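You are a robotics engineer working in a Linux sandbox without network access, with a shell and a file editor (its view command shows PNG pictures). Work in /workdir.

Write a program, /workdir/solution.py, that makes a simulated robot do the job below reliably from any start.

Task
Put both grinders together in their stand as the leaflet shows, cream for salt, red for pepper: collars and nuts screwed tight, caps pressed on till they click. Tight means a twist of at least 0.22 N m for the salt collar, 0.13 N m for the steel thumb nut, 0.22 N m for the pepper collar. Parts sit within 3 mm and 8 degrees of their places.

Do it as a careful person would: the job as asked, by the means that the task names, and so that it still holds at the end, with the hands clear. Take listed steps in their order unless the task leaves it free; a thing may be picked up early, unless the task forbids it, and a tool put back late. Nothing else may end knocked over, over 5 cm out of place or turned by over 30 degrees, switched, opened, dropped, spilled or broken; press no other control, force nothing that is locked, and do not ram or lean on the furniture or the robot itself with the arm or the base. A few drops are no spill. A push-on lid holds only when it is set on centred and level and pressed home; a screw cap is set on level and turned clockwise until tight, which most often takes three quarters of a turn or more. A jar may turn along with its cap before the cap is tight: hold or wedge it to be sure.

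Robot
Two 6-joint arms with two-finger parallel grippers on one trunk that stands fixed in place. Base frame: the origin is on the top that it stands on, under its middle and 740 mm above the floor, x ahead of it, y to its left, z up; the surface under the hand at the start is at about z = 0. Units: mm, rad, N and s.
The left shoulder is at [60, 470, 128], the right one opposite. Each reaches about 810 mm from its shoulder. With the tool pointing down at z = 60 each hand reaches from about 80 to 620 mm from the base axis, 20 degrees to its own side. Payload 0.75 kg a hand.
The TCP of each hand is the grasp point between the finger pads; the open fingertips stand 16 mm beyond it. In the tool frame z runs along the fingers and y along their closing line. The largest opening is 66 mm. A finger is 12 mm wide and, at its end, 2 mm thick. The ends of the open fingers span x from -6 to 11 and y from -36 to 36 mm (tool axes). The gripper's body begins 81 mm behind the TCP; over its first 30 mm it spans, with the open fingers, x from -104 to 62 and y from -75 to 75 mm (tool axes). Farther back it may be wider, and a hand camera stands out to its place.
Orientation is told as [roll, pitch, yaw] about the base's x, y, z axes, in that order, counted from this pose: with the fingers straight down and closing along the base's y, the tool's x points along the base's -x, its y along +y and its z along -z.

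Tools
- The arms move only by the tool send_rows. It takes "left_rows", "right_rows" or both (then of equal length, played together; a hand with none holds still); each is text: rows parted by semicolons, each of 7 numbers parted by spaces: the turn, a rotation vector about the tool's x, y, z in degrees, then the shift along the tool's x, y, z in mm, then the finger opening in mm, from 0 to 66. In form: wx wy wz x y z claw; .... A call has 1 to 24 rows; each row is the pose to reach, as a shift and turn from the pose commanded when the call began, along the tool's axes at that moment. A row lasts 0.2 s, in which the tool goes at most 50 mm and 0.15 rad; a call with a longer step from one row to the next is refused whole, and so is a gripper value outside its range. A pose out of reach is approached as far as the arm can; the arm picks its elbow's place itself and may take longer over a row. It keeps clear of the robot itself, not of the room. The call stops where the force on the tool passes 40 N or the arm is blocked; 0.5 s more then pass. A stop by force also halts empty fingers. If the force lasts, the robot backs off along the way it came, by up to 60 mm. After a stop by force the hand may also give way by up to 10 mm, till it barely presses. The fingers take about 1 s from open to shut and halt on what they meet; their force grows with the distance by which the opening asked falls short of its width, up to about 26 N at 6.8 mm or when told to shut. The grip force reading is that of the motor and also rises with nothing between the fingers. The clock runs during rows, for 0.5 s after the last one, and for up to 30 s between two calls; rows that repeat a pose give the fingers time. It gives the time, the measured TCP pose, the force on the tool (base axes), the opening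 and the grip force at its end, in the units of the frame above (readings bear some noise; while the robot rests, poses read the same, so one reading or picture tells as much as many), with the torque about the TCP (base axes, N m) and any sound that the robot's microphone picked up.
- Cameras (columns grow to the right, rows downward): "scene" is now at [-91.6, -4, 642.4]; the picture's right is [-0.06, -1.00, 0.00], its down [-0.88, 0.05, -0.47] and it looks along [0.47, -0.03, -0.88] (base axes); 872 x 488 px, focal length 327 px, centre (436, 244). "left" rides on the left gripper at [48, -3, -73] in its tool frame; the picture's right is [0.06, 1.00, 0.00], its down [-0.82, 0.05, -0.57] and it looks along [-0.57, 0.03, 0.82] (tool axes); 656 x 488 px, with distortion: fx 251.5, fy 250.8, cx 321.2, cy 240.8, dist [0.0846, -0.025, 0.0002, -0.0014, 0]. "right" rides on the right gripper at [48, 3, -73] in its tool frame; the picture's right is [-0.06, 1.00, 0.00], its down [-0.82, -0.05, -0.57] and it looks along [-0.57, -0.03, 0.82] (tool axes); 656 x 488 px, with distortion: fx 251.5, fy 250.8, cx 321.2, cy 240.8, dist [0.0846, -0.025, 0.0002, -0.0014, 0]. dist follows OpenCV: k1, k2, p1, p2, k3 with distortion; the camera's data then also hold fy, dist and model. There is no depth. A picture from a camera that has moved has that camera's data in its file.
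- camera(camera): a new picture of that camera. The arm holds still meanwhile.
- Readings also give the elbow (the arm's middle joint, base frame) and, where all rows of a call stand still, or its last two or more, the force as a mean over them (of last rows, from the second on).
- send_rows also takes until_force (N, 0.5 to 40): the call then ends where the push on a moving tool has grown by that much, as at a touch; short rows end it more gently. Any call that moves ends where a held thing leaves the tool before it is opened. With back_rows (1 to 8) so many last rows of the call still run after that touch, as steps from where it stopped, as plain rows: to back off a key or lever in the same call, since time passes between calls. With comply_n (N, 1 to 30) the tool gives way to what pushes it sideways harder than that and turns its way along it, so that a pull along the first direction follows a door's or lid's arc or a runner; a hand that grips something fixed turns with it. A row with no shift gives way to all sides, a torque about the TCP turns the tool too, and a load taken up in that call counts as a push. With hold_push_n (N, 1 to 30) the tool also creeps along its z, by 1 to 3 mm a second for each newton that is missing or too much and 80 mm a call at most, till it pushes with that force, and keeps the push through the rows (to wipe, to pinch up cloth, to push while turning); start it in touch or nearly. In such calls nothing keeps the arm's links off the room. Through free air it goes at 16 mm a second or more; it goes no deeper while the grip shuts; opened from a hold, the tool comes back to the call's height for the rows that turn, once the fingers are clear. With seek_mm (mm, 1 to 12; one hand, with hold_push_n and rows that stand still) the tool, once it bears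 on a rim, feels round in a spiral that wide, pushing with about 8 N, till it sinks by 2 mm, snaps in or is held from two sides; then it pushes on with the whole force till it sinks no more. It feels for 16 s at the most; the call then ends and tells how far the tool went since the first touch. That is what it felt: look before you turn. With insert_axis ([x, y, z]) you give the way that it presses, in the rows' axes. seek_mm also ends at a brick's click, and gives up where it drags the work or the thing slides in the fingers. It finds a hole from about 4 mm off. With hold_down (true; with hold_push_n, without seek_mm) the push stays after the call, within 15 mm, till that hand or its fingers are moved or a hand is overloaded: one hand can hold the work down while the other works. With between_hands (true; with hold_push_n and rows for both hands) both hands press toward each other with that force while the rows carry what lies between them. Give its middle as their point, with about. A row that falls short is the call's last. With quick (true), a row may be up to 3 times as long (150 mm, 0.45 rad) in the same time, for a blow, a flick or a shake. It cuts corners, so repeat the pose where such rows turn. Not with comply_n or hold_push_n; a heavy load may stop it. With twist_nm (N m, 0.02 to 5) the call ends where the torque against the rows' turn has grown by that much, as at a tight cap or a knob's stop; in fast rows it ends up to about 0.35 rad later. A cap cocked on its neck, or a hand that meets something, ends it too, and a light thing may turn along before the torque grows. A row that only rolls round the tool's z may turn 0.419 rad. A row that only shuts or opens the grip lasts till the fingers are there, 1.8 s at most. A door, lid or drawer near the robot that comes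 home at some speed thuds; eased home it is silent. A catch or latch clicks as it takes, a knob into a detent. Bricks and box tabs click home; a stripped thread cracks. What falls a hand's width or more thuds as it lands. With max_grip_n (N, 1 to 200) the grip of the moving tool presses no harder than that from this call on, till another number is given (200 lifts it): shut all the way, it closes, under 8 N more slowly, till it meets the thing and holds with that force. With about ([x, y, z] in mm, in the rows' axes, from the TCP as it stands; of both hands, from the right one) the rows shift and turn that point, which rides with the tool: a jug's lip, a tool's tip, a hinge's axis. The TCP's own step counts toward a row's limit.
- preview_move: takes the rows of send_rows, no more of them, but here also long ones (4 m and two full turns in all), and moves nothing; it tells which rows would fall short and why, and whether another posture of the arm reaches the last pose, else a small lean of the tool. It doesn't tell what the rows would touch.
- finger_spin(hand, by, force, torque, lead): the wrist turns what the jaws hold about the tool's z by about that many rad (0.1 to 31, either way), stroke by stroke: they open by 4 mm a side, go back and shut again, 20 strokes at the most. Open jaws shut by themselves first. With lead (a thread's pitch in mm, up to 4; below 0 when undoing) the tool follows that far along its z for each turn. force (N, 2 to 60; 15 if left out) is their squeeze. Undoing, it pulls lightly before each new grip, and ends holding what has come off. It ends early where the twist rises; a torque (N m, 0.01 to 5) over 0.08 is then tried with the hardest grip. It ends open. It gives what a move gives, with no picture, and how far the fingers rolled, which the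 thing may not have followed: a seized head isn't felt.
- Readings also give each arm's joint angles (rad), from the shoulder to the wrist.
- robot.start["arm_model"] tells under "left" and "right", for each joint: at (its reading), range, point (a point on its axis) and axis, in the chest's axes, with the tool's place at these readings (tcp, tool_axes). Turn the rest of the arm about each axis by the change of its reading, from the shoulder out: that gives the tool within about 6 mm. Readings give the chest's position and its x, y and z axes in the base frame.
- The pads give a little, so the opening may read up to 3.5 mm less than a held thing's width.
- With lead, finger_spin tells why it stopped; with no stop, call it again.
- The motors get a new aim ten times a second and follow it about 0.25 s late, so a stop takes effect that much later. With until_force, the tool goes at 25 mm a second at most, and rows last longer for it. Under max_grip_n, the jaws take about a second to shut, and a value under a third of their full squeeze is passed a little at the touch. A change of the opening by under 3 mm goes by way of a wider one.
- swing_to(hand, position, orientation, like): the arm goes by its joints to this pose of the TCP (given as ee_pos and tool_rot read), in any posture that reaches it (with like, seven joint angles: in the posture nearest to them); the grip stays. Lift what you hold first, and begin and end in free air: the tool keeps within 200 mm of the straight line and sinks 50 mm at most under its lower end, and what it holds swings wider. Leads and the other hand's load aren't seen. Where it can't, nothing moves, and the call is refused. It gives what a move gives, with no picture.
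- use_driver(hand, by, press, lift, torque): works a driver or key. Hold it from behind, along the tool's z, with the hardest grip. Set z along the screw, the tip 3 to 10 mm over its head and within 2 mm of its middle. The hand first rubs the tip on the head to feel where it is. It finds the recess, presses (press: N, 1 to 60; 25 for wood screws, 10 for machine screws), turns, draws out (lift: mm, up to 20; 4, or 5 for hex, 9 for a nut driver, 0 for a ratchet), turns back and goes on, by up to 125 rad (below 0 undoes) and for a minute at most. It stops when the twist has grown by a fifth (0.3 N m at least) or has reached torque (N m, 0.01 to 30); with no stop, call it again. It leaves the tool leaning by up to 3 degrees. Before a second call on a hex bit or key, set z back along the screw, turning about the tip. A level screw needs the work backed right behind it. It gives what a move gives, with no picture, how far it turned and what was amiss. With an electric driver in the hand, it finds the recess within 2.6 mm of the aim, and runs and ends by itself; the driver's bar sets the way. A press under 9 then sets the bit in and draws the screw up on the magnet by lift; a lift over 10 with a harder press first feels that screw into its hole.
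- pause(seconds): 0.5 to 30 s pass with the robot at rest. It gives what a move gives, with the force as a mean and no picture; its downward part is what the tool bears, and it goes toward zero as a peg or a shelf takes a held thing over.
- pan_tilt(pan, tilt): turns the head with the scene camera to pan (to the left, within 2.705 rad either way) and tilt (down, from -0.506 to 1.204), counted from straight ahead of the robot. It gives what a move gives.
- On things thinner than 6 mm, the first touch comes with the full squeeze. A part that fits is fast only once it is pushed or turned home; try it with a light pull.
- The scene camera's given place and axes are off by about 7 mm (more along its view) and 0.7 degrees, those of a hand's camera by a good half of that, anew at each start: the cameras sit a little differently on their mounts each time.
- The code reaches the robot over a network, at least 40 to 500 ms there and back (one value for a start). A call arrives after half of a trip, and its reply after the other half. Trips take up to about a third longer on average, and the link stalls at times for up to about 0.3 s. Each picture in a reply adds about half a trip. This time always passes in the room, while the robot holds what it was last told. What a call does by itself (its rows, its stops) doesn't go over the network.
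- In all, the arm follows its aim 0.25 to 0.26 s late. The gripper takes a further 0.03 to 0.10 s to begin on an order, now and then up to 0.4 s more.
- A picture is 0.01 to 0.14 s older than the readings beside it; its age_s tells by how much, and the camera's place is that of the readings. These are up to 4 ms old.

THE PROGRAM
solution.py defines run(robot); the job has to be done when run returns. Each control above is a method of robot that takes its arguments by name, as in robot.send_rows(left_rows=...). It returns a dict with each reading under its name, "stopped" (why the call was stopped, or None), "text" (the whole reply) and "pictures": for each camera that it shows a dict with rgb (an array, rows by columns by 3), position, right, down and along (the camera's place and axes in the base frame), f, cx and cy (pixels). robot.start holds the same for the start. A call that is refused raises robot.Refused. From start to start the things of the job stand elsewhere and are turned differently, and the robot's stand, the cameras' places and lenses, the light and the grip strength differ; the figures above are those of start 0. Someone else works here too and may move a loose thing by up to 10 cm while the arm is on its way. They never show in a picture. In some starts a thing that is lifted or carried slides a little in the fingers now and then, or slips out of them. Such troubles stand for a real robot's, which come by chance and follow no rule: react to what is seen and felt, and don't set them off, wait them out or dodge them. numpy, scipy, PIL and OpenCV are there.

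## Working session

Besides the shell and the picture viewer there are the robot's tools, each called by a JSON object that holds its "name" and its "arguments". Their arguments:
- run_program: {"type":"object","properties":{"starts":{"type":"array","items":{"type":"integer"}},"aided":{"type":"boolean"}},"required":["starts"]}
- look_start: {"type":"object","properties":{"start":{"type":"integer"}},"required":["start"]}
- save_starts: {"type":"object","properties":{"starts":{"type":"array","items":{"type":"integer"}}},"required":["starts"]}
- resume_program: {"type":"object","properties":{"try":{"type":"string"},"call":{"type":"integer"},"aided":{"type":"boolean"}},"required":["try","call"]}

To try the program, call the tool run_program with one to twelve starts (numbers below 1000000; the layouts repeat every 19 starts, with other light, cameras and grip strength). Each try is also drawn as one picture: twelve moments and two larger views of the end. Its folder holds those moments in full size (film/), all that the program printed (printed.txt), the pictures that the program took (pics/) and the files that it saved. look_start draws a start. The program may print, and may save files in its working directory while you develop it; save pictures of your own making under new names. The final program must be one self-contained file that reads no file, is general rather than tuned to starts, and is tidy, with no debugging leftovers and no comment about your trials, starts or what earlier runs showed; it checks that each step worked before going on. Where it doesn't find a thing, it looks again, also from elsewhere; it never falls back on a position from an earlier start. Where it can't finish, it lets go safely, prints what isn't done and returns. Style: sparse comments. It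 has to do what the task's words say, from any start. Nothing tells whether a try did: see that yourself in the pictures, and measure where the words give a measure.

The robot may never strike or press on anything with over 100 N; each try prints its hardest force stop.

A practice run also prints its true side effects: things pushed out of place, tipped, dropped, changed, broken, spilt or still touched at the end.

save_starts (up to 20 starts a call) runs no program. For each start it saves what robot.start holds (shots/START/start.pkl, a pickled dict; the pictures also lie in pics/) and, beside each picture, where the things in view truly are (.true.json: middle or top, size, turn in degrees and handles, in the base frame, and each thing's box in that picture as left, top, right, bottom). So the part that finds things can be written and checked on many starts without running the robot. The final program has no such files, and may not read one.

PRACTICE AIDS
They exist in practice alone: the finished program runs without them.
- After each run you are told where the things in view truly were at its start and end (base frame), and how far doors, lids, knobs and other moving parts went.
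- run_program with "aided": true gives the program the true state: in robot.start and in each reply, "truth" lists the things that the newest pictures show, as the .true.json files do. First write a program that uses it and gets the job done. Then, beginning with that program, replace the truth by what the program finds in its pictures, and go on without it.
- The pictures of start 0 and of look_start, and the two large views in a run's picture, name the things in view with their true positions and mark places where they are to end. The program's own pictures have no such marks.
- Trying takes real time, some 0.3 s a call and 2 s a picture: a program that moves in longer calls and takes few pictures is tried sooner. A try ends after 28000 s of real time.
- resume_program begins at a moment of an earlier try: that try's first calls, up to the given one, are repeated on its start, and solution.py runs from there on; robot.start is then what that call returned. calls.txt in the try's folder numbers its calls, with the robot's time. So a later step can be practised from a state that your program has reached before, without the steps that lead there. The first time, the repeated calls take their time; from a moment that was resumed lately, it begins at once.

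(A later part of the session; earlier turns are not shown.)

```bash
cd /workdir; cat src/b_arm.py; cat dev/tail.py; cat dev/x7.py; cat dev/x6.py
```

```text
class Failed(Exception):
    """A step could not be done."""


def upright(position, yaw=0.):
    return pose(position, turn(Z * yaw) @ DOWN)


def yaw_of(T):
    return float(np.arctan2(-T[1, 0], -T[0, 0]))


class Arm:
    """One arm, moved in true coordinates."""

    JOINTS = [0, 1, 3, 4, 5, 6]
    PLAY = np.array([2, 9, 5, 1.5, 2, 2]) * 1e-3    # a joint trails its command by this much
    SLACK = np.array([3, 4, 1, .7, .7, 5]) * 1e-3     # least move worth turning a joint round for
    GIVE = np.array([2.5, 2.5, 2.5, 10, 10, 0]) * 1e-3   # rad per N m
    # Spread of the errors: joint zeros, bending, tool shift and turn, base shift.
    DOUBT = np.r_[.015, [.03] * 5, .003, .003, .02, .02, [.7] * 3, [.005] * 3, [1.5] * 3]

    def __init__(self, robot, name):
        self.robot, self.name, self.side = robot, name, 1 if name == 'left' else -1
        model, chest = robot.start['arm_model'][name], np.array(robot.start['chest position'])
        self.zero = np.array(model['at'])[self.JOINTS]
        self.limits = np.array(model['range'])[self.JOINTS]
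        self.axes = np.array([axis / norm(axis) for axis in np.array(model['axis'])[self.JOINTS]])
        self.points = np.array(model['point'])[self.JOINTS] + chest
        self.rest = pose(model['tcp'] + chest, Rotation.from_matrix(np.array(model['tool_axes']).T).as_matrix())
        self.given_mount = self.mount = pose(MOUNTS[name][0], Rotation.from_matrix(MOUNTS[name][1]).as_matrix())
        self.error = np.zeros(len(self.DOUBT))
        self.bias = np.zeros(6)
        self.adrift = True
        self.way = np.ones(6)
        self.opening = 66.
        self.held = None
        self.read(robot.start)
        self.command = self.q.copy()

    def chain(self, q):
        """Joint axes, points on them and the tool's pose at these joint angles."""
        T, axes, points = np.eye(4), [], []
        for axis, point, angle in zip(self.axes, self.points, q - self.zero):
            axes.append(T[:3, :3] @ axis)
            points.append(apply(T, point))
            R = turn(axis * angle)
            T = T @ pose(point - R @ point, R)
        return np.array(axes), np.array(points), T @ self.rest

    def jacobian(self, q, at):
        axes, points, _ = self.chain(q)
        return np.r_[np.cross(axes, at - points).T, axes.T]

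    def moments(self, q):
        """Rough moment of the arm's weight about each joint, in N m."""
        axes, points, T = self.chain(q)
        masses = np.array([(points[1] + points[2]) / 2, (points[2] + points[4]) / 2, .55 * points[4] + .45 * T[:3, 3]])
        weights = np.array([[0, 0, 0], [8, 7, 9], [0, 7, 9], [0, 0, 9], [0, 0, 9], [0, 0, 0]]) * 1e-3
        return (np.cross(masses - points[:, None], -Z) * axes[:, None] * weights[..., None]).sum((1, 2))

    def true(self, q):
        """Where the tool truly is when the joints read q."""
        e = self.error
        T = self.chain(q + e[:6] + np.r_[0, e[6:10], 0] * self.moments(q))[2]
        return shifted(T @ pose(e[10:13], turn(e[13:16])), e[16:])

    def joints(self, reading):
        q = self.angles.copy()
        for _ in range(3):
            T = self.chain(q)[2]
            q += np.linalg.solve(self.jacobian(q, T[:3, 3]), gap(reading, T))
        return q

    def solve(self, goal, q, free=np.ones(6, bool), rounds=2):
        """Joint readings for this tool pose; with joints kept still, it leans about the fingertips or the held part's foot."""
        q, weights = q.copy(), np.array([1, 1, 1, 10, 10, 10])
        tips = pose((2, 0, TIP) if self.held is None else self.held.at)
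        for _ in range(rounds):
            T = self.true(q) @ tips
            J = self.jacobian(q, T[:3, 3])[:, free]
            q[free] += np.clip(np.linalg.lstsq(J * weights[:, None], gap(goal @ tips, T) * weights, rcond=None)[0], -.5, .5)
        return q

    def read(self, reply):
        self.angles = np.array(reply[self.name + '_joint angles'])[self.JOINTS]
        R = Rotation.from_euler('xyz', reply[self.name + '_tool_rot']).as_matrix() @ DOWN
        self.q = self.joints(pose(reply[self.name + '_ee_pos'], R))
        self.width = reply[self.name + '_grip_width']
        self.force = np.array(reply[self.name + '_ft_force'])
        self.torque = np.array(reply[self.name + '_torque'])
        return reply

    @property
    def T(self):
        return self.true(self.q)

    def look(self):
        view = View(self.robot.camera(camera=self.name)['pictures'][self.name])
        self.q = view.q = self.joints(view.given @ inverse(self.given_mount))
        view.arm = self
        view.mask_fingers(self.mount, self.width)
        view.T = self.T @ self.mount
        return view

    def lag(self, q, way):
        return self.GIVE * self.moments(q) * [0, 1, 1, 1, 0, 0] - self.PLAY * way + self.bias

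    def send(self, commands, **options):
        """Plays joint commands as rows; tells whether they ran to their end."""
        for first in range(0, len(commands), 24):
            origin, rows = inverse(self.chain(self.command)[2]), []
            for self.command in commands[first:first + 24]:
                step = origin @ self.chain(self.command)[2]
                rows.append(' '.join(f'{v:.4f}' for v in (*np.degrees(turn_of(step[:3, :3])), *step[:3, 3], self.opening)))
            if not self.play(rows, **options):
                return False
        return True

    def play(self, rows, **options):
        stopped = self.read(self.robot.send_rows(**{self.name + '_rows': '; '.join(rows)}, **options))['stopped']
        trace(self, 'send', len(rows), stopped)  # D
        if stopped: note('STOP', stopped[:90], 'F', self.force, 'T', self.torque * 100)  # D
        if self.held is not None and self.width < self.span - 4:
            self.adrift = True
            raise Failed(f'the {self.held.kind} slipped out of the fingers')
        if stopped:
            self.relax()
            if not options:
                raise Failed(f'the {self.name} arm was stopped')
        return not stopped

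    def go(self, *goals, step=34., free=None, **options):
        """Moves along straight lines through these poses, leading each joint by its play."""
        T, q, path = self.T, self.q, []
        for goal in goals:
            way = gap(goal, T)
            n = int(np.ceil(max(norm(way[:3]) / step, norm(way[3:]) / .115, 1e-6)))
            shares = list(np.arange(1, n + 1) / n)
            moving = np.ones(6, bool) if free is None else np.isin(np.arange(6), free)
            if goal is goals[-1]:
                if norm(way[:3]) > 8 * n:
                    shares[-1:] = 1 - .4 / n, 1 - .12 / n, 1
                if free is None:
                    moving[:2] = abs(self.solve(goal, q) - q)[:2] > self.SLACK[:2]
            for share in shares:
                q = self.solve(moved(T, share * way), q, moving)
                path.append(q)
            T = goal
        before = stands = self.q
        command, commands = self.command, []
        rest = np.clip(self.q - self.command - self.lag(self.q, self.way), -.008, .008)
        for q in path:
            onward = (q - stands) * self.way > 0
            turns = abs(q - stands) > np.where(onward, 3e-4, self.SLACK)
            rest *= np.where(turns, onward * np.exp(-abs(q - stands) / .15), 1)
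            self.way = np.where(turns, np.sign(q - stands), self.way)
            stands = np.where(turns, q, stands)
            command = np.where(turns, q - self.lag(q, self.way) - rest, command)
            commands.append(command)
        arrived = self.send(commands, **options)
        note('  go', gap(self.T, goals[-1]) * [1, 1, 1, 57, 57, 57], 'dq', (self.q - stands) * 1e3, 'F', self.force, len(commands))  # D
        if arrived:
            self.bias += .15 * np.clip(self.q - stands, -.008, .008) * (abs(stands - before) > .06)
        return arrived

    def swing(self, goal, lead=1):
        """Goes by the joints, which also tells the exact command again."""
        q = self.solve(goal, self.q, rounds=10)
        self.way = lead * np.sign(q - self.q)
        self.command, self.adrift = q - self.lag(q, self.way), False
        T = self.chain(self.command)[2]
        self.read(self.robot.swing_to(hand=self.name, position=T[:3, 3].tolist(),
                                      orientation=Rotation.from_matrix(T[:3, :3] @ DOWN).as_euler('xyz').tolist()))
        trace(self, 'swing', 0, None)  # D

    def roll(self, angle, step, **options):
        """Turns about the tool's z alone, clockwise from above; tells whether it got there."""
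        n = int(np.ceil(abs(angle) / step))
        sense = np.sign(self.axes[5] @ self.rest[:3, 2]) * np.sign(angle)
        self.command, self.way[5] = self.command + np.eye(6)[5] * sense * abs(angle), sense
        return self.play([f'0 0 {np.degrees(angle) * (i + 1) / n:.3f} 0 0 0 {self.opening:.1f}' for i in range(n)], **options)

    def bear(self, force, idle, rounds=3):
        """Leans on what the tool touches until the force reading has gone from idle to this much more."""
        for _ in range(rounds):
            lacking = np.clip(idle + force - self.force, -14, 14)
            if norm(lacking) < 1.5:
                break
            torques = -self.jacobian(self.q, apply(self.T, Z * TIP))[:3].T @ lacking * 1e-3
            before, self.way = self.way, np.where(abs(torques) > .7, np.sign(torques), self.way)
            step = self.GIVE * torques + .7 * self.PLAY * (self.way - before)
            self.send([self.command + share * step for share in (.5, 1)])
            note('  bear', self.force - idle, 'for', force, apply(self.T, Z * TIP))  # D

    def relax(self):
        """Takes the load off and learns the command again."""
        self.swing(self.T, 0)

    def take(self, part):
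        self.held, self.span = part.carried(inverse(self.T)), self.width

    def grip(self, opening, **options):
        self.opening = float(np.clip(opening, 0, 66))
        return self.send([self.command], **options)

    def reaches(self, *goals):
        origin, rows, q = inverse(self.chain(self.command)[2]), [], self.q
        for goal in goals:
            q = self.solve(goal, q, rounds=8)
            if norm(gap(goal, self.true(q))[:3]) > 1 or (q < self.limits[:, 0] + .03).any() or (q > self.limits[:, 1] - .03).any():
                return False
            step = origin @ self.chain(q)[2]
            rows.append(' '.join(f'{v:.3f}' for v in (*np.degrees(turn_of(step[:3, :3])), *step[:3, 3], self.opening)))
        text = self.robot.preview_move(**{self.name + '_rows': '; '.join(rows)})['text']
        if 'fall short' in text: note('preview', goals[-1][:3, 3], yaw_of(goals[-1]), text[28:200])  # D
        return 'fall short' not in text


def calibrate(arms, views, marks):
    """Fits the arms' errors and the landmarks' places to the views; returns each sighting's arm, mark and miss."""
    n = len(Arm.DOUBT)
    first = np.array([mark.at[:2] for mark in marks]).ravel()
    prior = 1 / np.r_[np.tile(Arm.DOUBT, len(arms)), [12.] * len(first)] ** 2
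    for reach, depth in ((36, 14), (8, 3), (3, 1.5), (2, 1)):
        sightings = []
        for view in views:
            for i, mark in enumerate(marks):
                middle = mark.point(mark.height / 2)
                if norm(middle - view.eye) < 340 and view.shows(view.project(middle)):
                    seen, score, information = sight([view], mark, reach, depth, [m for m in marks if m is not mark])
                    if score > .4:
                        R, ray = view.T[:3, :3], (middle - view.eye) / norm(middle - view.eye)
                        spread = np.linalg.inv(information + 1e-3 * np.eye(3)) + .04 * np.eye(3) + 2 * np.outer(ray, ray)
                        sightings.append((view, i, apply(inverse(view.T), seen.point(mark.height / 2)), R.T @ np.linalg.inv(spread) @ R))
        for scale in (100, 30, 10, 5, 3, 3)[0 if depth > 3 else 2:]:
            state = np.r_[np.concatenate([arm.error for arm in arms]), np.array([mark.at[:2] for mark in marks]).ravel() - first]
            H, b, misses = np.diag(prior), -prior * state, []
            for view, i, local, weight in sightings:
                arm, point, R = view.arm, apply(view.T, local), view.T[:3, :3]
                tool, J, k = view.T @ inverse(arm.mount), arm.jacobian(view.q, point)[:3], arms.index(arm) * n
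                A = np.zeros((3, len(prior)))
                A[:, k:k + n] = np.c_[J, J[:, 1:5] * arm.moments(view.q)[1:5], tool[:3, :3],
                                      np.cross(tool[:3, :3].T, point - tool[:3, 3]).T, np.eye(3)]
                A[:2, len(arms) * n + 2 * i:][:, :2] = -np.eye(2)
                miss, W = marks[i].point(marks[i].height / 2) - point, R @ weight @ R.T
                misses.append(np.sqrt(miss @ W @ miss))
                W = W / (1 + (misses[-1] / scale) ** 2)
                H, b = H + A.T @ W @ A, b + A.T @ W @ miss
            step = np.linalg.solve(H, b)
            for k, arm in enumerate(arms):
                arm.error = arm.error + step[k * n:k * n + n]
            for mark, shift in zip(marks, step[len(arms) * n:].reshape(-1, 2)):
                mark.at[:2] += shift
            for view in views:
                view.T = view.arm.true(view.q) @ view.arm.mount
    return [(view.arm, marks[i], miss) for (view, i, _, _), miss in zip(sightings, misses)]


# ---- practice harness ----
import pickle as _pk, time as _tm, glob as _gl, os as _os
np.set_printoptions(precision=1,suppress=True,linewidth=200,floatmode='fixed')
_S=dict(t=0.,n=0)
def _f(x):
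    if isinstance(x,(float,np.floating)): return f'{x:.2f}'
    if isinstance(x,np.ndarray) and x.size==3 and abs(norm(x)-1)<1e-6: return 'ax'+str(np.degrees(x[:2]))
    return str(x)
def note(*a):
    with open('notes.txt','a') as f: f.write(f"{_S['t']:.0f} "+' '.join(map(_f,a))+'\n')
def snap(view,bodies,tag,others=()):
    _S['n']+=1; _os.makedirs('snap',exist_ok=True); name=f"snap/{_S['t']:06.1f}_{_S['n']%100:02d}_{view.arm.name[0] if hasattr(view,'arm') else 's'}_{tag}"
    d={k:v for k,v in view.__dict__.items() if k not in('image','flow','mask','arm')}
    if hasattr(view,'arm'): d['mount']=view.arm.mount
    _pk.dump(dict(view=d,mask=cv2.imencode('.png',view.mask)[1],bodies=[(b.kind,b.hue,b.at,b.axis) for b in bodies],others=[(b.kind,b.hue,b.at,b.axis) for b in others]),open(name+'.pkl','wb'))
def trace(arm,what,n,stopped):
    with open('trace.txt','a') as f: f.write(' '.join([f"{_S['t']:.2f}",arm.name,what,str(n),str(int(bool(stopped)))]+[f'{v:.5f}' for v in (*arm.command,*arm.q,*arm.way,*arm.force,*arm.torque,arm.width)])+'\n')
class _Proxy:
    def __init__(s,r): s._r=r; s.start=r.start; s.Refused=r.Refused
    def __getattr__(s,k):
        f=getattr(s._r,k)
        def g(**kw):
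            r=f(**kw)
            if 'time' in r: _S['t']=r['time']
            _S['last']=r
            snd=[l for l in r.get('text','').split('\n') if 'sound' in l or 'hear' in l]
            if snd: note('SOUND',snd)
            return r
        return g
class _P(_pk.Pickler):
    def persistent_id(s,o):
        if isinstance(o,_Proxy): return 'robot'
        if isinstance(o,type) and globals().get(o.__name__) is o and o.__name__ in('Job','Grinder','Arm','Body','View'): return o.__name__
class _U(_pk.Unpickler):
    def persistent_load(s,k): return _S['robot'] if k=='robot' else globals()[k]
def checkpoint(job,tag):
    with open(f"ck_{_S['t']:.1f}_{tag}.pkl",'wb') as f: _P(f).dump(job)
    note('CK',tag)
def resumed(robot):
    _S['robot']=r=_Proxy(robot); _S['t']=robot.start.get('time',-1)
    if _S['t']==0: return r,None
    C=[_U(open(f,'rb')).load() for f in _gl.glob('/workdir/runs/0*/ck_*.pkl') if abs(float(f.split('/ck_')[1].split('_')[0])-_S['t'])<.11]
    job=min(C,key=lambda j:sum(norm(g.arm.angles-np.array(robot.start[g.arm.name+'_joint angles'])[Arm.JOINTS]) for g in j.grinders))
    for g in job.grinders: g.arm.read(robot.start)
    for g in job.grinders:
        for b in job.bodies()+list(g.blank.values())+[g.arm.held]*(g.arm.held is not None): b.__init__(b.kind,b.hue,b.at,b.axis)
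    return r,job
def run(robot):
    robot,job=resumed(robot)
    try:
        if job is None:
            job=Job(robot); job.survey(); job.grinders[1].arm.grip(66); job.only=int(abs(robot.start['left_ee_pos'][0])*10)%2; checkpoint(job,'survey')
        for i,kind in enumerate(ORDER):
            for g in [job.grinders[job.only]]:
                if len(g.stack)==i: job.mount(g,kind); checkpoint(job,g.name+kind)
    except Failed as e: print(e)
def run(robot):
    robot,job=resumed(robot)
    try:
        if job is None:
            job=Job(robot); job.survey(); job.grinders[1].arm.grip(66); checkpoint(job,'survey')
        for i,kind in enumerate(ORDER):
            for g in job.grinders:
                if len(g.stack)==i: job.mount(g,kind); checkpoint(job,g.name+kind)
    except Failed as e: print(e)
```

```bash
cd /workdir; sed -n 1,420p src/c_job.py
```

```text
ORDER = ['jar', 'seal', 'collar', 'spring', 'ring', 'cone', 'head', 'washer', 'nut', 'cap']
TRAY, RIBS, PLATE, WELLS_APART = 4., 11., 12., 104.
# Height of the fingertips over a held part's foot, and the opening that then reads.
HOLD = dict(jar=44, seal=-.8, collar=1, spring=2, ring=6, cone=6, head=14, washer=-.6, nut=2, cap=6)
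WIDTH = dict(jar=51, seal=46.4, collar=49.5, spring=10.5, ring=28.3, cone=15.2, head=49.3, washer=16.4, nut=20, cap=40)
# Heights over the jar's foot at which a part's foot meets its guide, rests when set on, and belongs.
ENTRY = dict(jar=16, seal=77, collar=78, spring=125, ring=87, cone=125, head=125, washer=125, nut=126, cap=123)
SEAT = dict(jar=0, seal=62, collar=66, spring=82.5, ring=82.5, cone=92.5, head=83, washer=114, nut=118, cap=114)
REST = dict(SEAT, collar=72.5, nut=122.5, cap=118)
# Push and twist for tightening.
TIGHTEN = dict(collar=(17, .27), nut=(11, .17))
SWEEP = 1.45
SHOULDER, WRIST = (1,), (3, 4)
PROBES = (0, 0, 0, 1, -1, 0, 1.5, -1.5, 0, 2.5, -2.5, 0)


class Grinder:
    """One set of parts with the arm that builds it."""

    def __init__(self, name, colour, arm):
        self.name, self.arm, self.well = name, arm, None
        hues = dict(jar=name, seal='orange', collar=colour, head=colour, cap=colour)
        self.blank = {kind: Body(kind, hues.get(kind, 'grey')) for kind in ORDER}
        self.stack, self.loose, self.spots, self.shunned = [], {}, [], []

    def guides(self):
        """The parts that the next one is centred on."""
        kinds = ('collar', 'head') if len(self.stack) > 2 else ('jar',)
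        return [body for body in self.stack if body.kind in kinds] or [self.well]

    def point(self, height):
        """On the grinder's axis, this far over the jar's foot."""
        return np.r_[self.well.at[:2], PLATE + height]

    def top(self):
        return max(body.at[2] + body.height for body in (self.well, *self.stack)) - PLATE

    def shift(self, shift):
        for body in (self.well, *self.stack):
            body.at[:2] += shift[:2]

    def foot(self):
        """The held part's foot, counted from the jar's."""
        return apply(self.arm.T, self.arm.held.at) - self.point(0)

    def field(self):
        """Corners of this arm's half of the table."""
        return ((0, 20), (350, 440)) if self.arm.side > 0 else ((0, -440), (350, -20))


class Job:
    def __init__(self, robot):
        self.robot = robot
        self.grinders = [Grinder('salt', 'cream', Arm(robot, 'left')), Grinder('pepper', 'red', Arm(robot, 'right'))]

    def bodies(self, *but):
        every = [body for g in self.grinders for body in (g.well, *g.stack, *g.loose.values())]
        return [body for body in every if body is not None and body not in but]

    # Finding things

    def survey(self):
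        """Finds the cameras' mounts, the arms' errors, the stand and the parts."""
        for g in self.grinders:
            arm = g.arm
            for x, y in ((200, 250), (140, 280), (240, 300)):
                arm.swing(upright((x, y * arm.side, 220)))
                arm.mount, found = find_mount(arm.look(), arm.given_mount, arm.width)
                note('mount', gap(arm.mount, arm.given_mount), found)  # D
                if found > .6:
                    break
            else:
                raise Failed(f'the {arm.name} camera does not show its fingers')
        picture = self.robot.start['pictures']['scene']
        for attempt in range(4):
            if self.overview(View(picture)) and self.tour():
                return
            for g in self.grinders:
                g.arm.go(upright((310, (280 + 20 * attempt) * g.arm.side, 250)))
            picture = self.robot.camera(camera='scene')['pictures']['scene']
        raise Failed('the stand and the parts cannot be made out')

    def overview(self, scene):
        """Rough places of the wells and the large parts."""
        wells = self.pair([search([scene], Body('well', 'wood'), (50, -200), (350, 200), [0])] * 2, .25)
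        for g, well in zip(self.grinders, wells):
            g.well, g.loose = well.copy(well.at * [1, 1, 0]), {}
            large = [g.blank[kind] for kind in ('collar', 'head', 'seal', 'cap', 'ring')]
            for _, body in identify([scene], large, *g.field(), [TRAY], wells):
                if body:
                    g.loose[body.kind] = body.copy([*body.at[:2], RIBS if body.kind == 'seal' else TRAY])
        return wells and all(len(g.loose) > 2 for g in self.grinders)

    @staticmethod
    def pair(found, least):
        """The best two finds that stand as the stand's wells do, left one first."""
        pairs = [(s + t, [a, b]) for s, a in found[0] for t, b in found[1]
                 if min(s, t) > least and abs(norm((a.at - b.at)[:2]) - WELLS_APART) < 9 and a.at[1] > b.at[1]]
        return max(pairs, key=lambda item: item[0], default=(0, []))[1]

    def tour(self):
        """Looks at trays and stand from many postures; tells whether the pictures agree."""
        views = []
        for g in self.grinders:
            arm, side = g.arm, g.arm.side
            tray, stand = np.mean([body.at for body in g.loose.values()], 0) * [1, 1, 0], g.well.at
            for at, yaw in ((tray + [40, 10 * side, 170], 0), (tray + [-80, 0, 140], 0), (tray + [-60, -10 * side, 150], -1.3),
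                            (stand + [0, -40 * side, 150], -1.2), (stand + [20, -20 * side, 110], -.3), (stand + [10, 0, 190], .3),
                            (tray + [10, -20 * side, 140], .7)):
                arm.go(upright(at, yaw * side))
                views.append(arm.look())
            arm.go(upright(tray + [0, 30 * side, 170]))
        for g in self.grinders:
            g.arm.error[:] = 0
        for view in views:
            view.T = view.arm.true(view.q) @ view.arm.mount
        sightings = calibrate([g.arm for g in self.grinders], views, self.bodies())
        for view in views: snap(view, self.bodies(), 'survey')  # D
        for g in self.grinders:
            marks = [mark for arm, mark, miss in sightings if arm is g.arm and miss < 6]
            note('calibration', len(marks), marks.count(g.well), np.array(sorted(m for a, _, m in sightings if a is g.arm))[::-4], np.degrees(g.arm.error[:6]))  # D
            if len(marks) < 12 or marks.count(g.well) < 3:
                return False
        for g in self.grinders:
            mine = [view for view in views if view.arm is g.arm and abs(view.eye[1]) > 130]
            small = [g.blank[kind] for kind in ORDER if kind not in g.loose]
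            for score, body in identify(mine, small, *g.field(), [TRAY, RIBS], self.bodies()):
                if body:
                    g.loose[body.kind] = body.copy([*body.at[:2], RIBS if body.kind in ('seal', 'washer') else TRAY])
                    note(body.kind, body.at, score)  # D
            g.spots = [body.at.copy() for body in g.loose.values() if body.radius > 12 and body.kind != 'seal']
        return True

    def views_of(self, arm, places, level):
        views = []
        for x, y in places:
            self.travel(arm, upright((np.clip(x, 130, 250), np.clip(y * arm.side, -40, 300) * arm.side, level)))
            views.append(arm.look())
        return views

    def find(self, g, kind):
        """Searches round the place where the part was last seen, then all over."""
        arm, last, blank = g.arm, g.loose.pop(kind, None), g.blank[kind]
        areas = [(*g.field(), [(130, 130 * arm.side), (130, 290 * arm.side), (240, 290 * arm.side), (240, 130 * arm.side)])]
        if last is not None:
            at = last.at[:2]
            areas.insert(0, (at - 125, at + 125, [at + [30, 40 * arm.side], at + [-30, -50 * arm.side]]))
        for low, high, places in areas:
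            views = self.views_of(arm, places, 190)
            found = search(views, blank, low, high, [0, TRAY, RIBS], self.bodies())
            note('find', kind, [(round(s, 2), b.at) for s, b in found])  # D
            for view in views: snap(view, [b for _, b in found], 'find_' + kind)  # D
            if found and found[0][0] > .4:
                g.loose[kind] = found[0][1]
                return g.loose[kind]
        raise Failed(f'the {kind} cannot be found')

    def find_stand(self, g):
        """Searches for the stand, with what is in it, round its last place; the idle hand looks."""
        idle = next(other for other in self.grinders if other is not g)
        middle = np.mean([each.well.at[:2] for each in self.grinders], 0)
        crowns, views, found = [each.guides()[-1] for each in self.grinders], [], []
        self.park(g)
        for shifts in ([(-30, 60), (50, 30)], [(-60, -20), (60, -20)]):
            if not found:
                views += self.views_of(idle.arm, middle + np.array(shifts) * [1, idle.arm.side], 250)
                found = self.pair([search(views, crown, crown.at[:2] - 125, crown.at[:2] + 125, [crown.at[2]]) for crown in crowns], .3)
                note('find stand', [b.at for b in found])  # D
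                for view in views: snap(view, found, 'find_stand')  # D
        for each, shift in [(each, seen.at - crown.at) for each, crown, seen in zip(self.grinders, crowns, found)]:
            each.shift(shift)
        self.park(idle)
        if not found:
            raise Failed('the stand cannot be found')

    # Moving

    def travel(self, arm, goal):
        """Goes to the goal over whatever stands on the way."""
        if arm.adrift:
            arm.relax()
        T = arm.T
        a, b = T[:3, 3], goal[:3, 3]
        below = TIP if arm.held is None else max(TIP, arm.held.at[2])
        top = 15.
        for body in self.bodies():
            share = np.clip((body.at - a)[:2] @ (b - a)[:2] / max((b - a)[:2] @ (b - a)[:2], 1), 0, 1)
            if norm((a + share * (b - a) - body.at)[:2]) < body.radius + 70:
                top = max(top, body.at[2] + body.height)
        level = top + below + 22
        first = [shifted(T, Z * (level - a[2]))] if a[2] < level - 5 else []
        last = [shifted(goal, Z * (level - b[2]))] if b[2] < level - 5 else []
        arm.go(*first, *last, goal)

    def park(self, g):
        self.travel(g.arm, upright((190, 240 * g.arm.side, 150)))

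    @staticmethod
    def aim(arm, foot, yaw=0.):
        """Tool pose that holds the part upright with its foot here."""
        R = turn(Z * yaw) @ DOWN
        R = onto(R @ arm.held.axis, Z) @ R
        return pose(foot - R @ arm.held.at, R)

    # Picking up

    def clearance(self, T, opening, part):
        """Least gap between the hand at this pose and the things round the part."""
        corners = FINGER[[1, 2, 7, 0, 1]] + Y * (opening / 2 + 2)
        points = np.concatenate([np.linspace(a, b, 10) for a, b in zip(corners, corners[1:])])
        points = apply(T, np.r_[points, points * [1, -1, 1], grid([-20, 30], [-70, 70], [-78]), [[62, 0, -65]]])
        gaps = [np.maximum(norm((points - body.at)[:, :2], axis=1) - outer, points[:, 2] - body.at[2] - top).min()
                for body in self.bodies(part) for _, outer, _, top in body.tubes]
        return min(gaps)

    @staticmethod
    def grasp(part, R):
        """Tool pose that has the part between the fingertips, clear of what it rests on."""
        hold = HOLD[part.kind]
        if hold < 0 and (abs(part.at[2] - RIBS) > 2.5 or abs(yaw_of(R)) > .45):
            hold = .8
        pad = [.5 if part.kind in TIGHTEN else 1.5, 0, TIP - 3]
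        return pose(part.point(hold + 3 + 5 * norm(np.cross(R[:, 2], part.axis))) - R @ pad, R)

    def plan(self, g, part, opening):
        """The tool's turn for the best grasp within reach."""
        arm, options = g.arm, []
        for yaw in np.radians(np.arange(-105, 106, 15)):
            for lean in (0, .2, .35):
                T = self.grasp(part, onto(Z, part.axis) @ turn(Z * yaw) @ DOWN @ turn(Y * lean))
                cost = abs(yaw + .1 * arm.side) + 10 * lean + max(8 - self.clearance(T, opening, part), 0)
                cost += sum(1.5 for bad in g.shunned if abs(yaw_of(T) - bad) < .5)
                options.append((cost, len(options), T))
        for _, _, T in sorted(options)[:36]:
            if arm.reaches(shifted(T, Z * 70), shifted(T, [-2, 4 * arm.side, -3])):
                return T[:3, :3]
        raise Failed(f'the {part.kind} is out of reach')

    def pick(self, g, kind):
        """Ends with the part held squarely, by way of the tray where only a slanted grasp reaches it."""
        for _ in range(3):
            self.seize(g, kind)
            slant = np.arccos(-g.arm.held.axis[2])
            if slant < (.1 if kind in TIGHTEN else .4):
                return
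            self.set_down(g)
        raise Failed(f'the {kind} cannot be held squarely')

    def seize(self, g, kind):
        arm, part = g.arm, g.loose.get(kind) or self.find(g, kind)
        opening = min(2 * part.radius + 13, 66)
        for _ in range(4):
            R = self.plan(g, part, opening)
            arm.opening = 66
            # The spring's outline is true only along its axis.
            aside = -40 * R[:, 0] * (kind == 'spring')
            self.travel(arm, shifted(self.grasp(part, R), aside + Z * (part.height - HOLD[kind] + 28)))
            view = arm.look()
            seen, score, _ = sight([view], part, 14, .5, self.bodies(part))
            note('pick', g.name, kind, part.at, seen.at - part.at, score, 'yaw', yaw_of(R), 'lean', np.arccos(-R[2, 2]))  # D
            snap(view, [seen], 'over_' + kind)  # D
            if score > .42:
                break
            part = self.find(g, kind)
        else:
            raise Failed(f'the {kind} is not where it seemed')
        part = g.loose[kind] = seen.copy([*seen.at[:2], part.at[2]])
        goal = self.grasp(part, R)
        arm.opening = opening
        arm.go(*[shifted(goal, Z * 30)] * (kind == 'spring'), shifted(goal, Z * 7))
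        arm.go(goal)
        if gap(arm.T, goal)[2] > 1.2:
            arm.go(goal)
        if norm(gap(goal, arm.T)[:2]) > 1.2:
            arm.go(shifted(goal, Z * gap(arm.T, goal)[2]), free=WRIST)
        miss = gap(arm.T, goal)[:3]  # D
        arm.grip(0)
        if not WIDTH[kind] - 1.5 < arm.width < 1.045 * WIDTH[kind] + 1:
            note('bad grip', arm.width, miss)  # D
            snap(arm.look(), [part], 'bad_' + kind)  # D
            g.shunned.append(yaw_of(R))
            arm.grip(opening)
            raise Failed(f'the {kind} was not gripped well')
        seen, score = part, 0
        view = arm.look()
        if kind != 'spring':
            seen, score, _ = sight([view], part, 4, .5, self.bodies(part))
        arm.take(seen if score > .4 else part)
        arm.held.at[1] *= .5 * (score > .4)
        note('gripped', arm.width, 'miss', miss, 'seen', seen.at - part.at, 'in hand', arm.held.at, score)  # D
        snap(view, [arm.held.carried(arm.T)], 'grip_' + kind)  # D
        del g.loose[kind]

    def set_down(self, g):
        """Stands the held part on a free place of its tray."""
        arm = g.arm
        room = lambda spot: min(norm((body.at - spot)[:2]) - body.radius for body in self.bodies())
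        places = [(spot, yaw) for spot in sorted(g.spots, key=room, reverse=True) for yaw in (0, -.8 * arm.side, .8 * arm.side)]
        for spot, yaw in places:
            if room(spot) > arm.held.radius + 8 and arm.reaches(self.aim(arm, spot + Z * 60, yaw), self.aim(arm, spot, yaw)):
                break
        else:
            raise Failed(f'there is no room to put the {arm.held.kind} down')
        self.travel(arm, self.aim(arm, spot + Z * 10, yaw))
        self.lower(arm, spot, np.arange(2, -14, -3), yaw, arm.force[2], 3)
        part = arm.held.carried(arm.T)
        note('set down', part.at, spot)  # D
        self.release(g, part.copy([*part.at[:2], TRAY], Z))

    def lower(self, arm, base, heights, yaw, idle, push=6, free=None):
        """Takes the held part down through these heights over the base; tells whether something bears it."""
        for height in heights:
            arm.go(self.aim(arm, base + Z * height, yaw), free=free)
            foot = apply(arm.T, arm.held.at) - base
            note('   foot', foot, 'for', height, 'F', arm.force[2] - idle)  # D
            if arm.force[2] - idle > push and foot[2] > height or foot[2] > height + 6:
                return True
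        return False

    def release(self, g, part):
        """Lets go of the part and draws the fingers off it."""
        arm = g.arm
        arm.relax()
        arm.held, g.loose[part.kind] = None, part
        arm.grip(arm.width + (4 if part.radius < 10 else 7))
        arm.go(shifted(arm.T, -14 * arm.T[:3, 2]))
        arm.opening = min(arm.opening + 8, 66)

    # Putting together

    def inspect(self, g, reach, tag):
        """Measures the held part and the grinder in one picture; returns how well the grinder shows."""
        arm = g.arm
        view, T = arm.look(), arm.T
        part, held = arm.held.carried(T), 0
        if part.kind != 'spring':
            slides = grid(span(4, 1), [0], span(10, 1))
            cost = .02 * abs(slides[:, 0]) + .008 * abs(slides[:, 2])
            slides = slides @ T[:3, :3].T
            part.at += slides[np.argmax(match([view], [part], slides) - cost)]
            (part,), held, _ = fit([view], [part], (.6, .6, .5), .02)
            arm.held = part.carried(inverse(T))
        guides = g.guides()
        others = [part] + self.bodies(*guides)
        shifts = grid(span(reach, .7), span(reach, .7), [0])
        start = shifts[np.argmax(match([view], guides, shifts, others) - .03 * (shifts ** 2).sum(1) / reach ** 2)]
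        seen, found, _ = fit([view], guides, (reach / 2, reach / 2, .3), others=others, start=start, reaches=(2, 2, 1.5, 1.5))
        note('inspect', tag, arm.width, 'in hand', arm.held.at, arm.held.axis, held, 'target', seen[0].at - guides[0].at, found)  # D
        snap(view, [part, *seen], tag + '_' + part.kind, others[1:])  # D
        if found > .35:
            g.shift(seen[0].at - guides[0].at)
        return found

    def insert(self, g, kind):
        """Brings the held part down onto its seat, lifting and aiming anew wherever it catches."""
        arm, entry = g.arm, ENTRY[kind]
        aside = np.array([20, 55 * arm.side, 0]) * (arm.held.radius > 12)
        above = max(other.top() for other in self.grinders) + 20
        for attempt in range(3):
            self.travel(arm, self.aim(arm, g.point(above) + aside))
            if self.inspect(g, 8, 'far') > .35:
                break
            self.find_stand(g)
        else:
            raise Failed('the grinder is not where it seemed')
        arm.go(*[self.aim(arm, g.point(height)) for height in (g.top() + 19, entry + 13)])
        for probe in PROBES:
            # The shoulder alone lowers the part, which keeps the other joints from slipping sideways.
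            swing = arm.jacobian(arm.q, g.point(entry))[:3, 1]
            target = lambda level: g.point(entry) + probe * arm.T[:3, 0] + swing / swing[2] * (level - entry)
            arm.go(self.aim(arm, target(entry + 6)))
            self.inspect(g, 2, 'near')
            for _ in range(3):
                goal = target(g.foot()[2])
                note('   off', apply(arm.T, arm.held.at) - goal, g.foot()[2], 'probe', probe)  # D
                if norm(apply(arm.T, arm.held.at) - goal) < .7:
                    break
                arm.go(self.aim(arm, goal), free=WRIST)
            idle = arm.force
            if not self.lower(arm, g.point(0), (entry - 3, entry - 7), 0, idle[2], free=SHOULDER):
                if g.foot()[2] > REST[kind] + 9:
                    arm.go(self.aim(arm, g.point(REST[kind] + 5)), until_force=14)
                if g.foot()[2] < REST[kind] + 10:
                    self.lower(arm, g.point(0), np.arange(min(g.foot()[2] - 4, REST[kind]), REST[kind] - 12, -3), 0, idle[2])
            note('peck', kind, g.foot(), 'rest', REST[kind])  # D
            if g.foot()[2] < REST[kind] + min(2.5, (ENTRY[kind] - REST[kind]) / 2):
                return idle
            entry = min(g.foot()[2], ENTRY[kind])
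        raise Failed(f'the {kind} does not go on')

    def measure(self, g, kind, level, depth):
        """Looks for the part on the grinder near this level; returns its level and how well it shows."""
        view, part, guides = g.arm.look(), g.blank[kind].copy(g.point(level)), g.guides()
        others = self.bodies(*guides, g.loose.get(kind))
        shifts = grid(span(4, .8), span(4, .8), span(depth, .8))
        scores = match([view], [part], shifts, others + guides) + match([view], guides, shifts * [1, 1, 0], others + [part])
        best = shifts[np.argmax(scores - .002 * norm(shifts, axis=1))]
        part.at[2] += best[2]
        seen, found, _ = fit([view], [part, *guides], (3, 3, .3), others=others, start=best * [1, 1, 0])
        if found > .35:
            g.shift(seen[0].at - part.at)
        (seen,), score, _ = fit([view], seen[:1], (.4, .4, 3), .04, others=others + guides)
        note('measure', g.name, kind, seen.at - g.point(0), seen.axis, score, 'group', found, best, 'seat', SEAT[kind])  # D
        snap(view, [seen], 'measure_' + kind, g.stack)  # D
        return seen.at[2] - PLATE, score

    def screw(self, g, kind, idle):
        """Turns the part down its thread stroke by stroke, then tightens it; the push keeps the jar from turning."""
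        arm, turned, level = g.arm, 0., g.foot()[2]
        push, twist = TIGHTEN[kind]
        for stroke in range(12):
            arm.bear(Z * .6 * push, idle, 2)
            start = yaw_of(arm.T)
            free = arm.roll(start + SWEEP, .13, twist_nm=.08)
            turned += start - yaw_of(arm.T)
            note('turn', turned, g.foot(), 'F', arm.force - idle, 'T', arm.torque * 100, arm.width, free)  # D
            level = self.regrip(g, kind, level)
            if not free and level < SEAT[kind] + 2.5:
```

```bash
cd /workdir; sed -n 420,520p src/c_job.py; cat dev/res.sh; cat dev/ck.py; cat dev/ms.py; cat dev/resume.txt
```

```text
            if not free and level < SEAT[kind] + 2.5:
                break
        else:
            raise Failed(f'the {kind} does not screw down')
        for more in (0, 3, 3, 6):
            idle = arm.force
            arm.bear(Z * (push + more), idle, 4)
            start = yaw_of(arm.T)
            free = arm.roll(.6, .025, twist_nm=twist)
            note('tighten', start - yaw_of(arm.T), g.foot(), 'F', arm.force - idle, 'T', arm.torque * 100, arm.width, free)  # D
            if not free:
                return
            self.regrip(g, kind, level)
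        raise Failed(f'the {kind} does not get tight')

    def regrip(self, g, kind, level):
        """Lets go, turns back and grips the part again where it is seen; returns its level."""
        arm = g.arm
        arm.relax()
        arm.held = None
        arm.grip(arm.width + (7 if kind == 'nut' else 11))
        arm.roll(yaw_of(arm.T) - SWEEP, .41)
        seen, score = self.measure(g, kind, level, 4)
        level = max(seen, SEAT[kind]) if score > .35 else level
        part = g.blank[kind].copy(g.point(level))
        goal = shifted(self.grasp(part, turn(Z * SWEEP) @ DOWN), Z * (1 if kind == 'nut' else 3))
        for _ in range(2):
            if norm(gap(goal, arm.T)[:3]) > 1:
                arm.go(goal)
        arm.grip(0)
        arm.take(part)
        note('regrip', arm.width, arm.held.at)  # D
        return level

    def press(self, g):
        """Presses the cap home with the closed fingertips."""
        arm, top = g.arm, REST['cap'] + g.blank['cap'].height
        above = lambda height: upright(g.point(height + TIP) + X * 3)
        arm.go(shifted(arm.T, Z * 12), above(top + 14))
        self.measure(g, 'cap', REST['cap'], 6)  # D
        arm.grip(0)
        arm.go(above(top + 4))
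        idle = arm.force
        arm.go(above(top - 3))
        for push in (10, 15, 20, 25, 30):
            arm.bear(Z * push, idle, 2)
            note('press', push, apply(arm.T, Z * TIP) - g.point(0), arm.force - idle, _S['last'].keys() if push == 10 else '')  # D
        arm.relax()
        arm.go(above(top + 14))

    def check(self, g, kind):
        """Looks whether the part sits in its place."""
        arm = g.arm
        height = max(g.top(), SEAT[kind] + g.blank[kind].height) + 30
        lift = shifted(arm.T, Z * max(PLATE + height - arm.T[2, 3], 0))
        arm.opening = 66
        arm.go(lift, upright(g.point(height), np.clip(yaw_of(lift), -1, 1)))
        level, score = self.measure(g, kind, SEAT[kind], 10)
        del g.loose[kind]
        g.stack.append(g.blank[kind].copy(g.point(SEAT[kind])))

    def let_go(self, g):
        """Frees the hand after a mishap."""
        arm = g.arm
        if arm.held is not None and arm.width < arm.span - 4:
            part, arm.held = arm.held.carried(arm.T), None
            g.loose[part.kind] = part.copy([*part.at[:2], TRAY], Z)
            self.find(g, part.kind)
        if arm.held is not None:
            self.set_down(g)

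    def mount(self, g, kind):
        g.shunned = []
        for attempt in range(3):
            try:
                self.pick(g, kind)
                idle = self.insert(g, kind)
                if kind in TIGHTEN:
                    checkpoint(self, g.name + kind + 'down')  # D
                    self.screw(g, kind, idle)
                self.release(g, g.arm.held.copy(g.point(REST[kind]), Z))
                if kind == 'cap':
                    self.press(g)
                self.check(g, kind)
                self.park(g)
                return
            except Failed as why:
                note('MISHAP', why)  # D
                trouble = why
                g.arm.opening = 66 if g.arm.held is None or g.arm.width < g.arm.span - 4 else 0
                self.let_go(g)
        raise trouble
#!/bin/bash
# res.sh run tag : selects checkpoint, prints call number
f=$(ls /workdir/runs/$1*/ck_*_$2.pkl | tail -1); echo $f > /workdir/dev/resume.txt
t=$(basename $f | cut -d_ -f2); echo $f; awk -v t=$t '$2>t-0.06 && $2<t+0.06' $(dirname $f)/calls.txt
import sys,glob,os; os.chdir('/workdir'); sys.path.insert(0,'/workdir')
src=''.join(open(f).read() for f in('src/a_vision.py','src/b_arm.py','src/c_job.py','dev/tail.py'))
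exec(compile(src,'sol','exec'))
def note(*a): print(*map(_f,a))
def snap(*a): pass
def ck(run,tag):
    _S['robot']=None
    return _U(open(sorted(glob.glob(f'runs/{run}/ck_*_{tag}.pkl'))[-1],'rb')).load()
if __name__=='__main__':
    j=ck(*sys.argv[1:3])
    for g in j.grinders:
        print(g.name,'well',g.well.at,np.degrees(g.arm.error[:6]),g.arm.error[10:13],g.arm.error[16:])
        for k,b in g.loose.items(): print('  ',k,b.at)
import sys,glob; sys.path.insert(0,'/workdir/dev')
from sn import *
# ms.py run:pattern:slice ...
T=[];N=[]
for a in sys.argv[1:]:
    if a in('nodots','full'): continue
    r,p,*sl=a.split(':'); run=glob.glob(f'runs/{r}')[0]
    F=sorted({f for q in p.split(',') for f in glob.glob(f'{run}/snap/*{q}*.pkl')})
    if sl: F=F[slice(*[int(x) if x else None for x in sl])]
    for f in F:
        x=load(f); T.append(x); N.append(r.split('_start')[1]+' '+x[0].name)
T=T[:20]; cols=3 if len(T)<=6 else 4 if len(T)<=12 else 5
sheet([tile(x[0],[] if 'full' in sys.argv else x[1],x[2],size=1500//cols,dots='nodots' not in sys.argv) for x in T],'pics/a.png',cols,N)
/workdir/runs/008_start5/ck_73.1_survey.pkl
```

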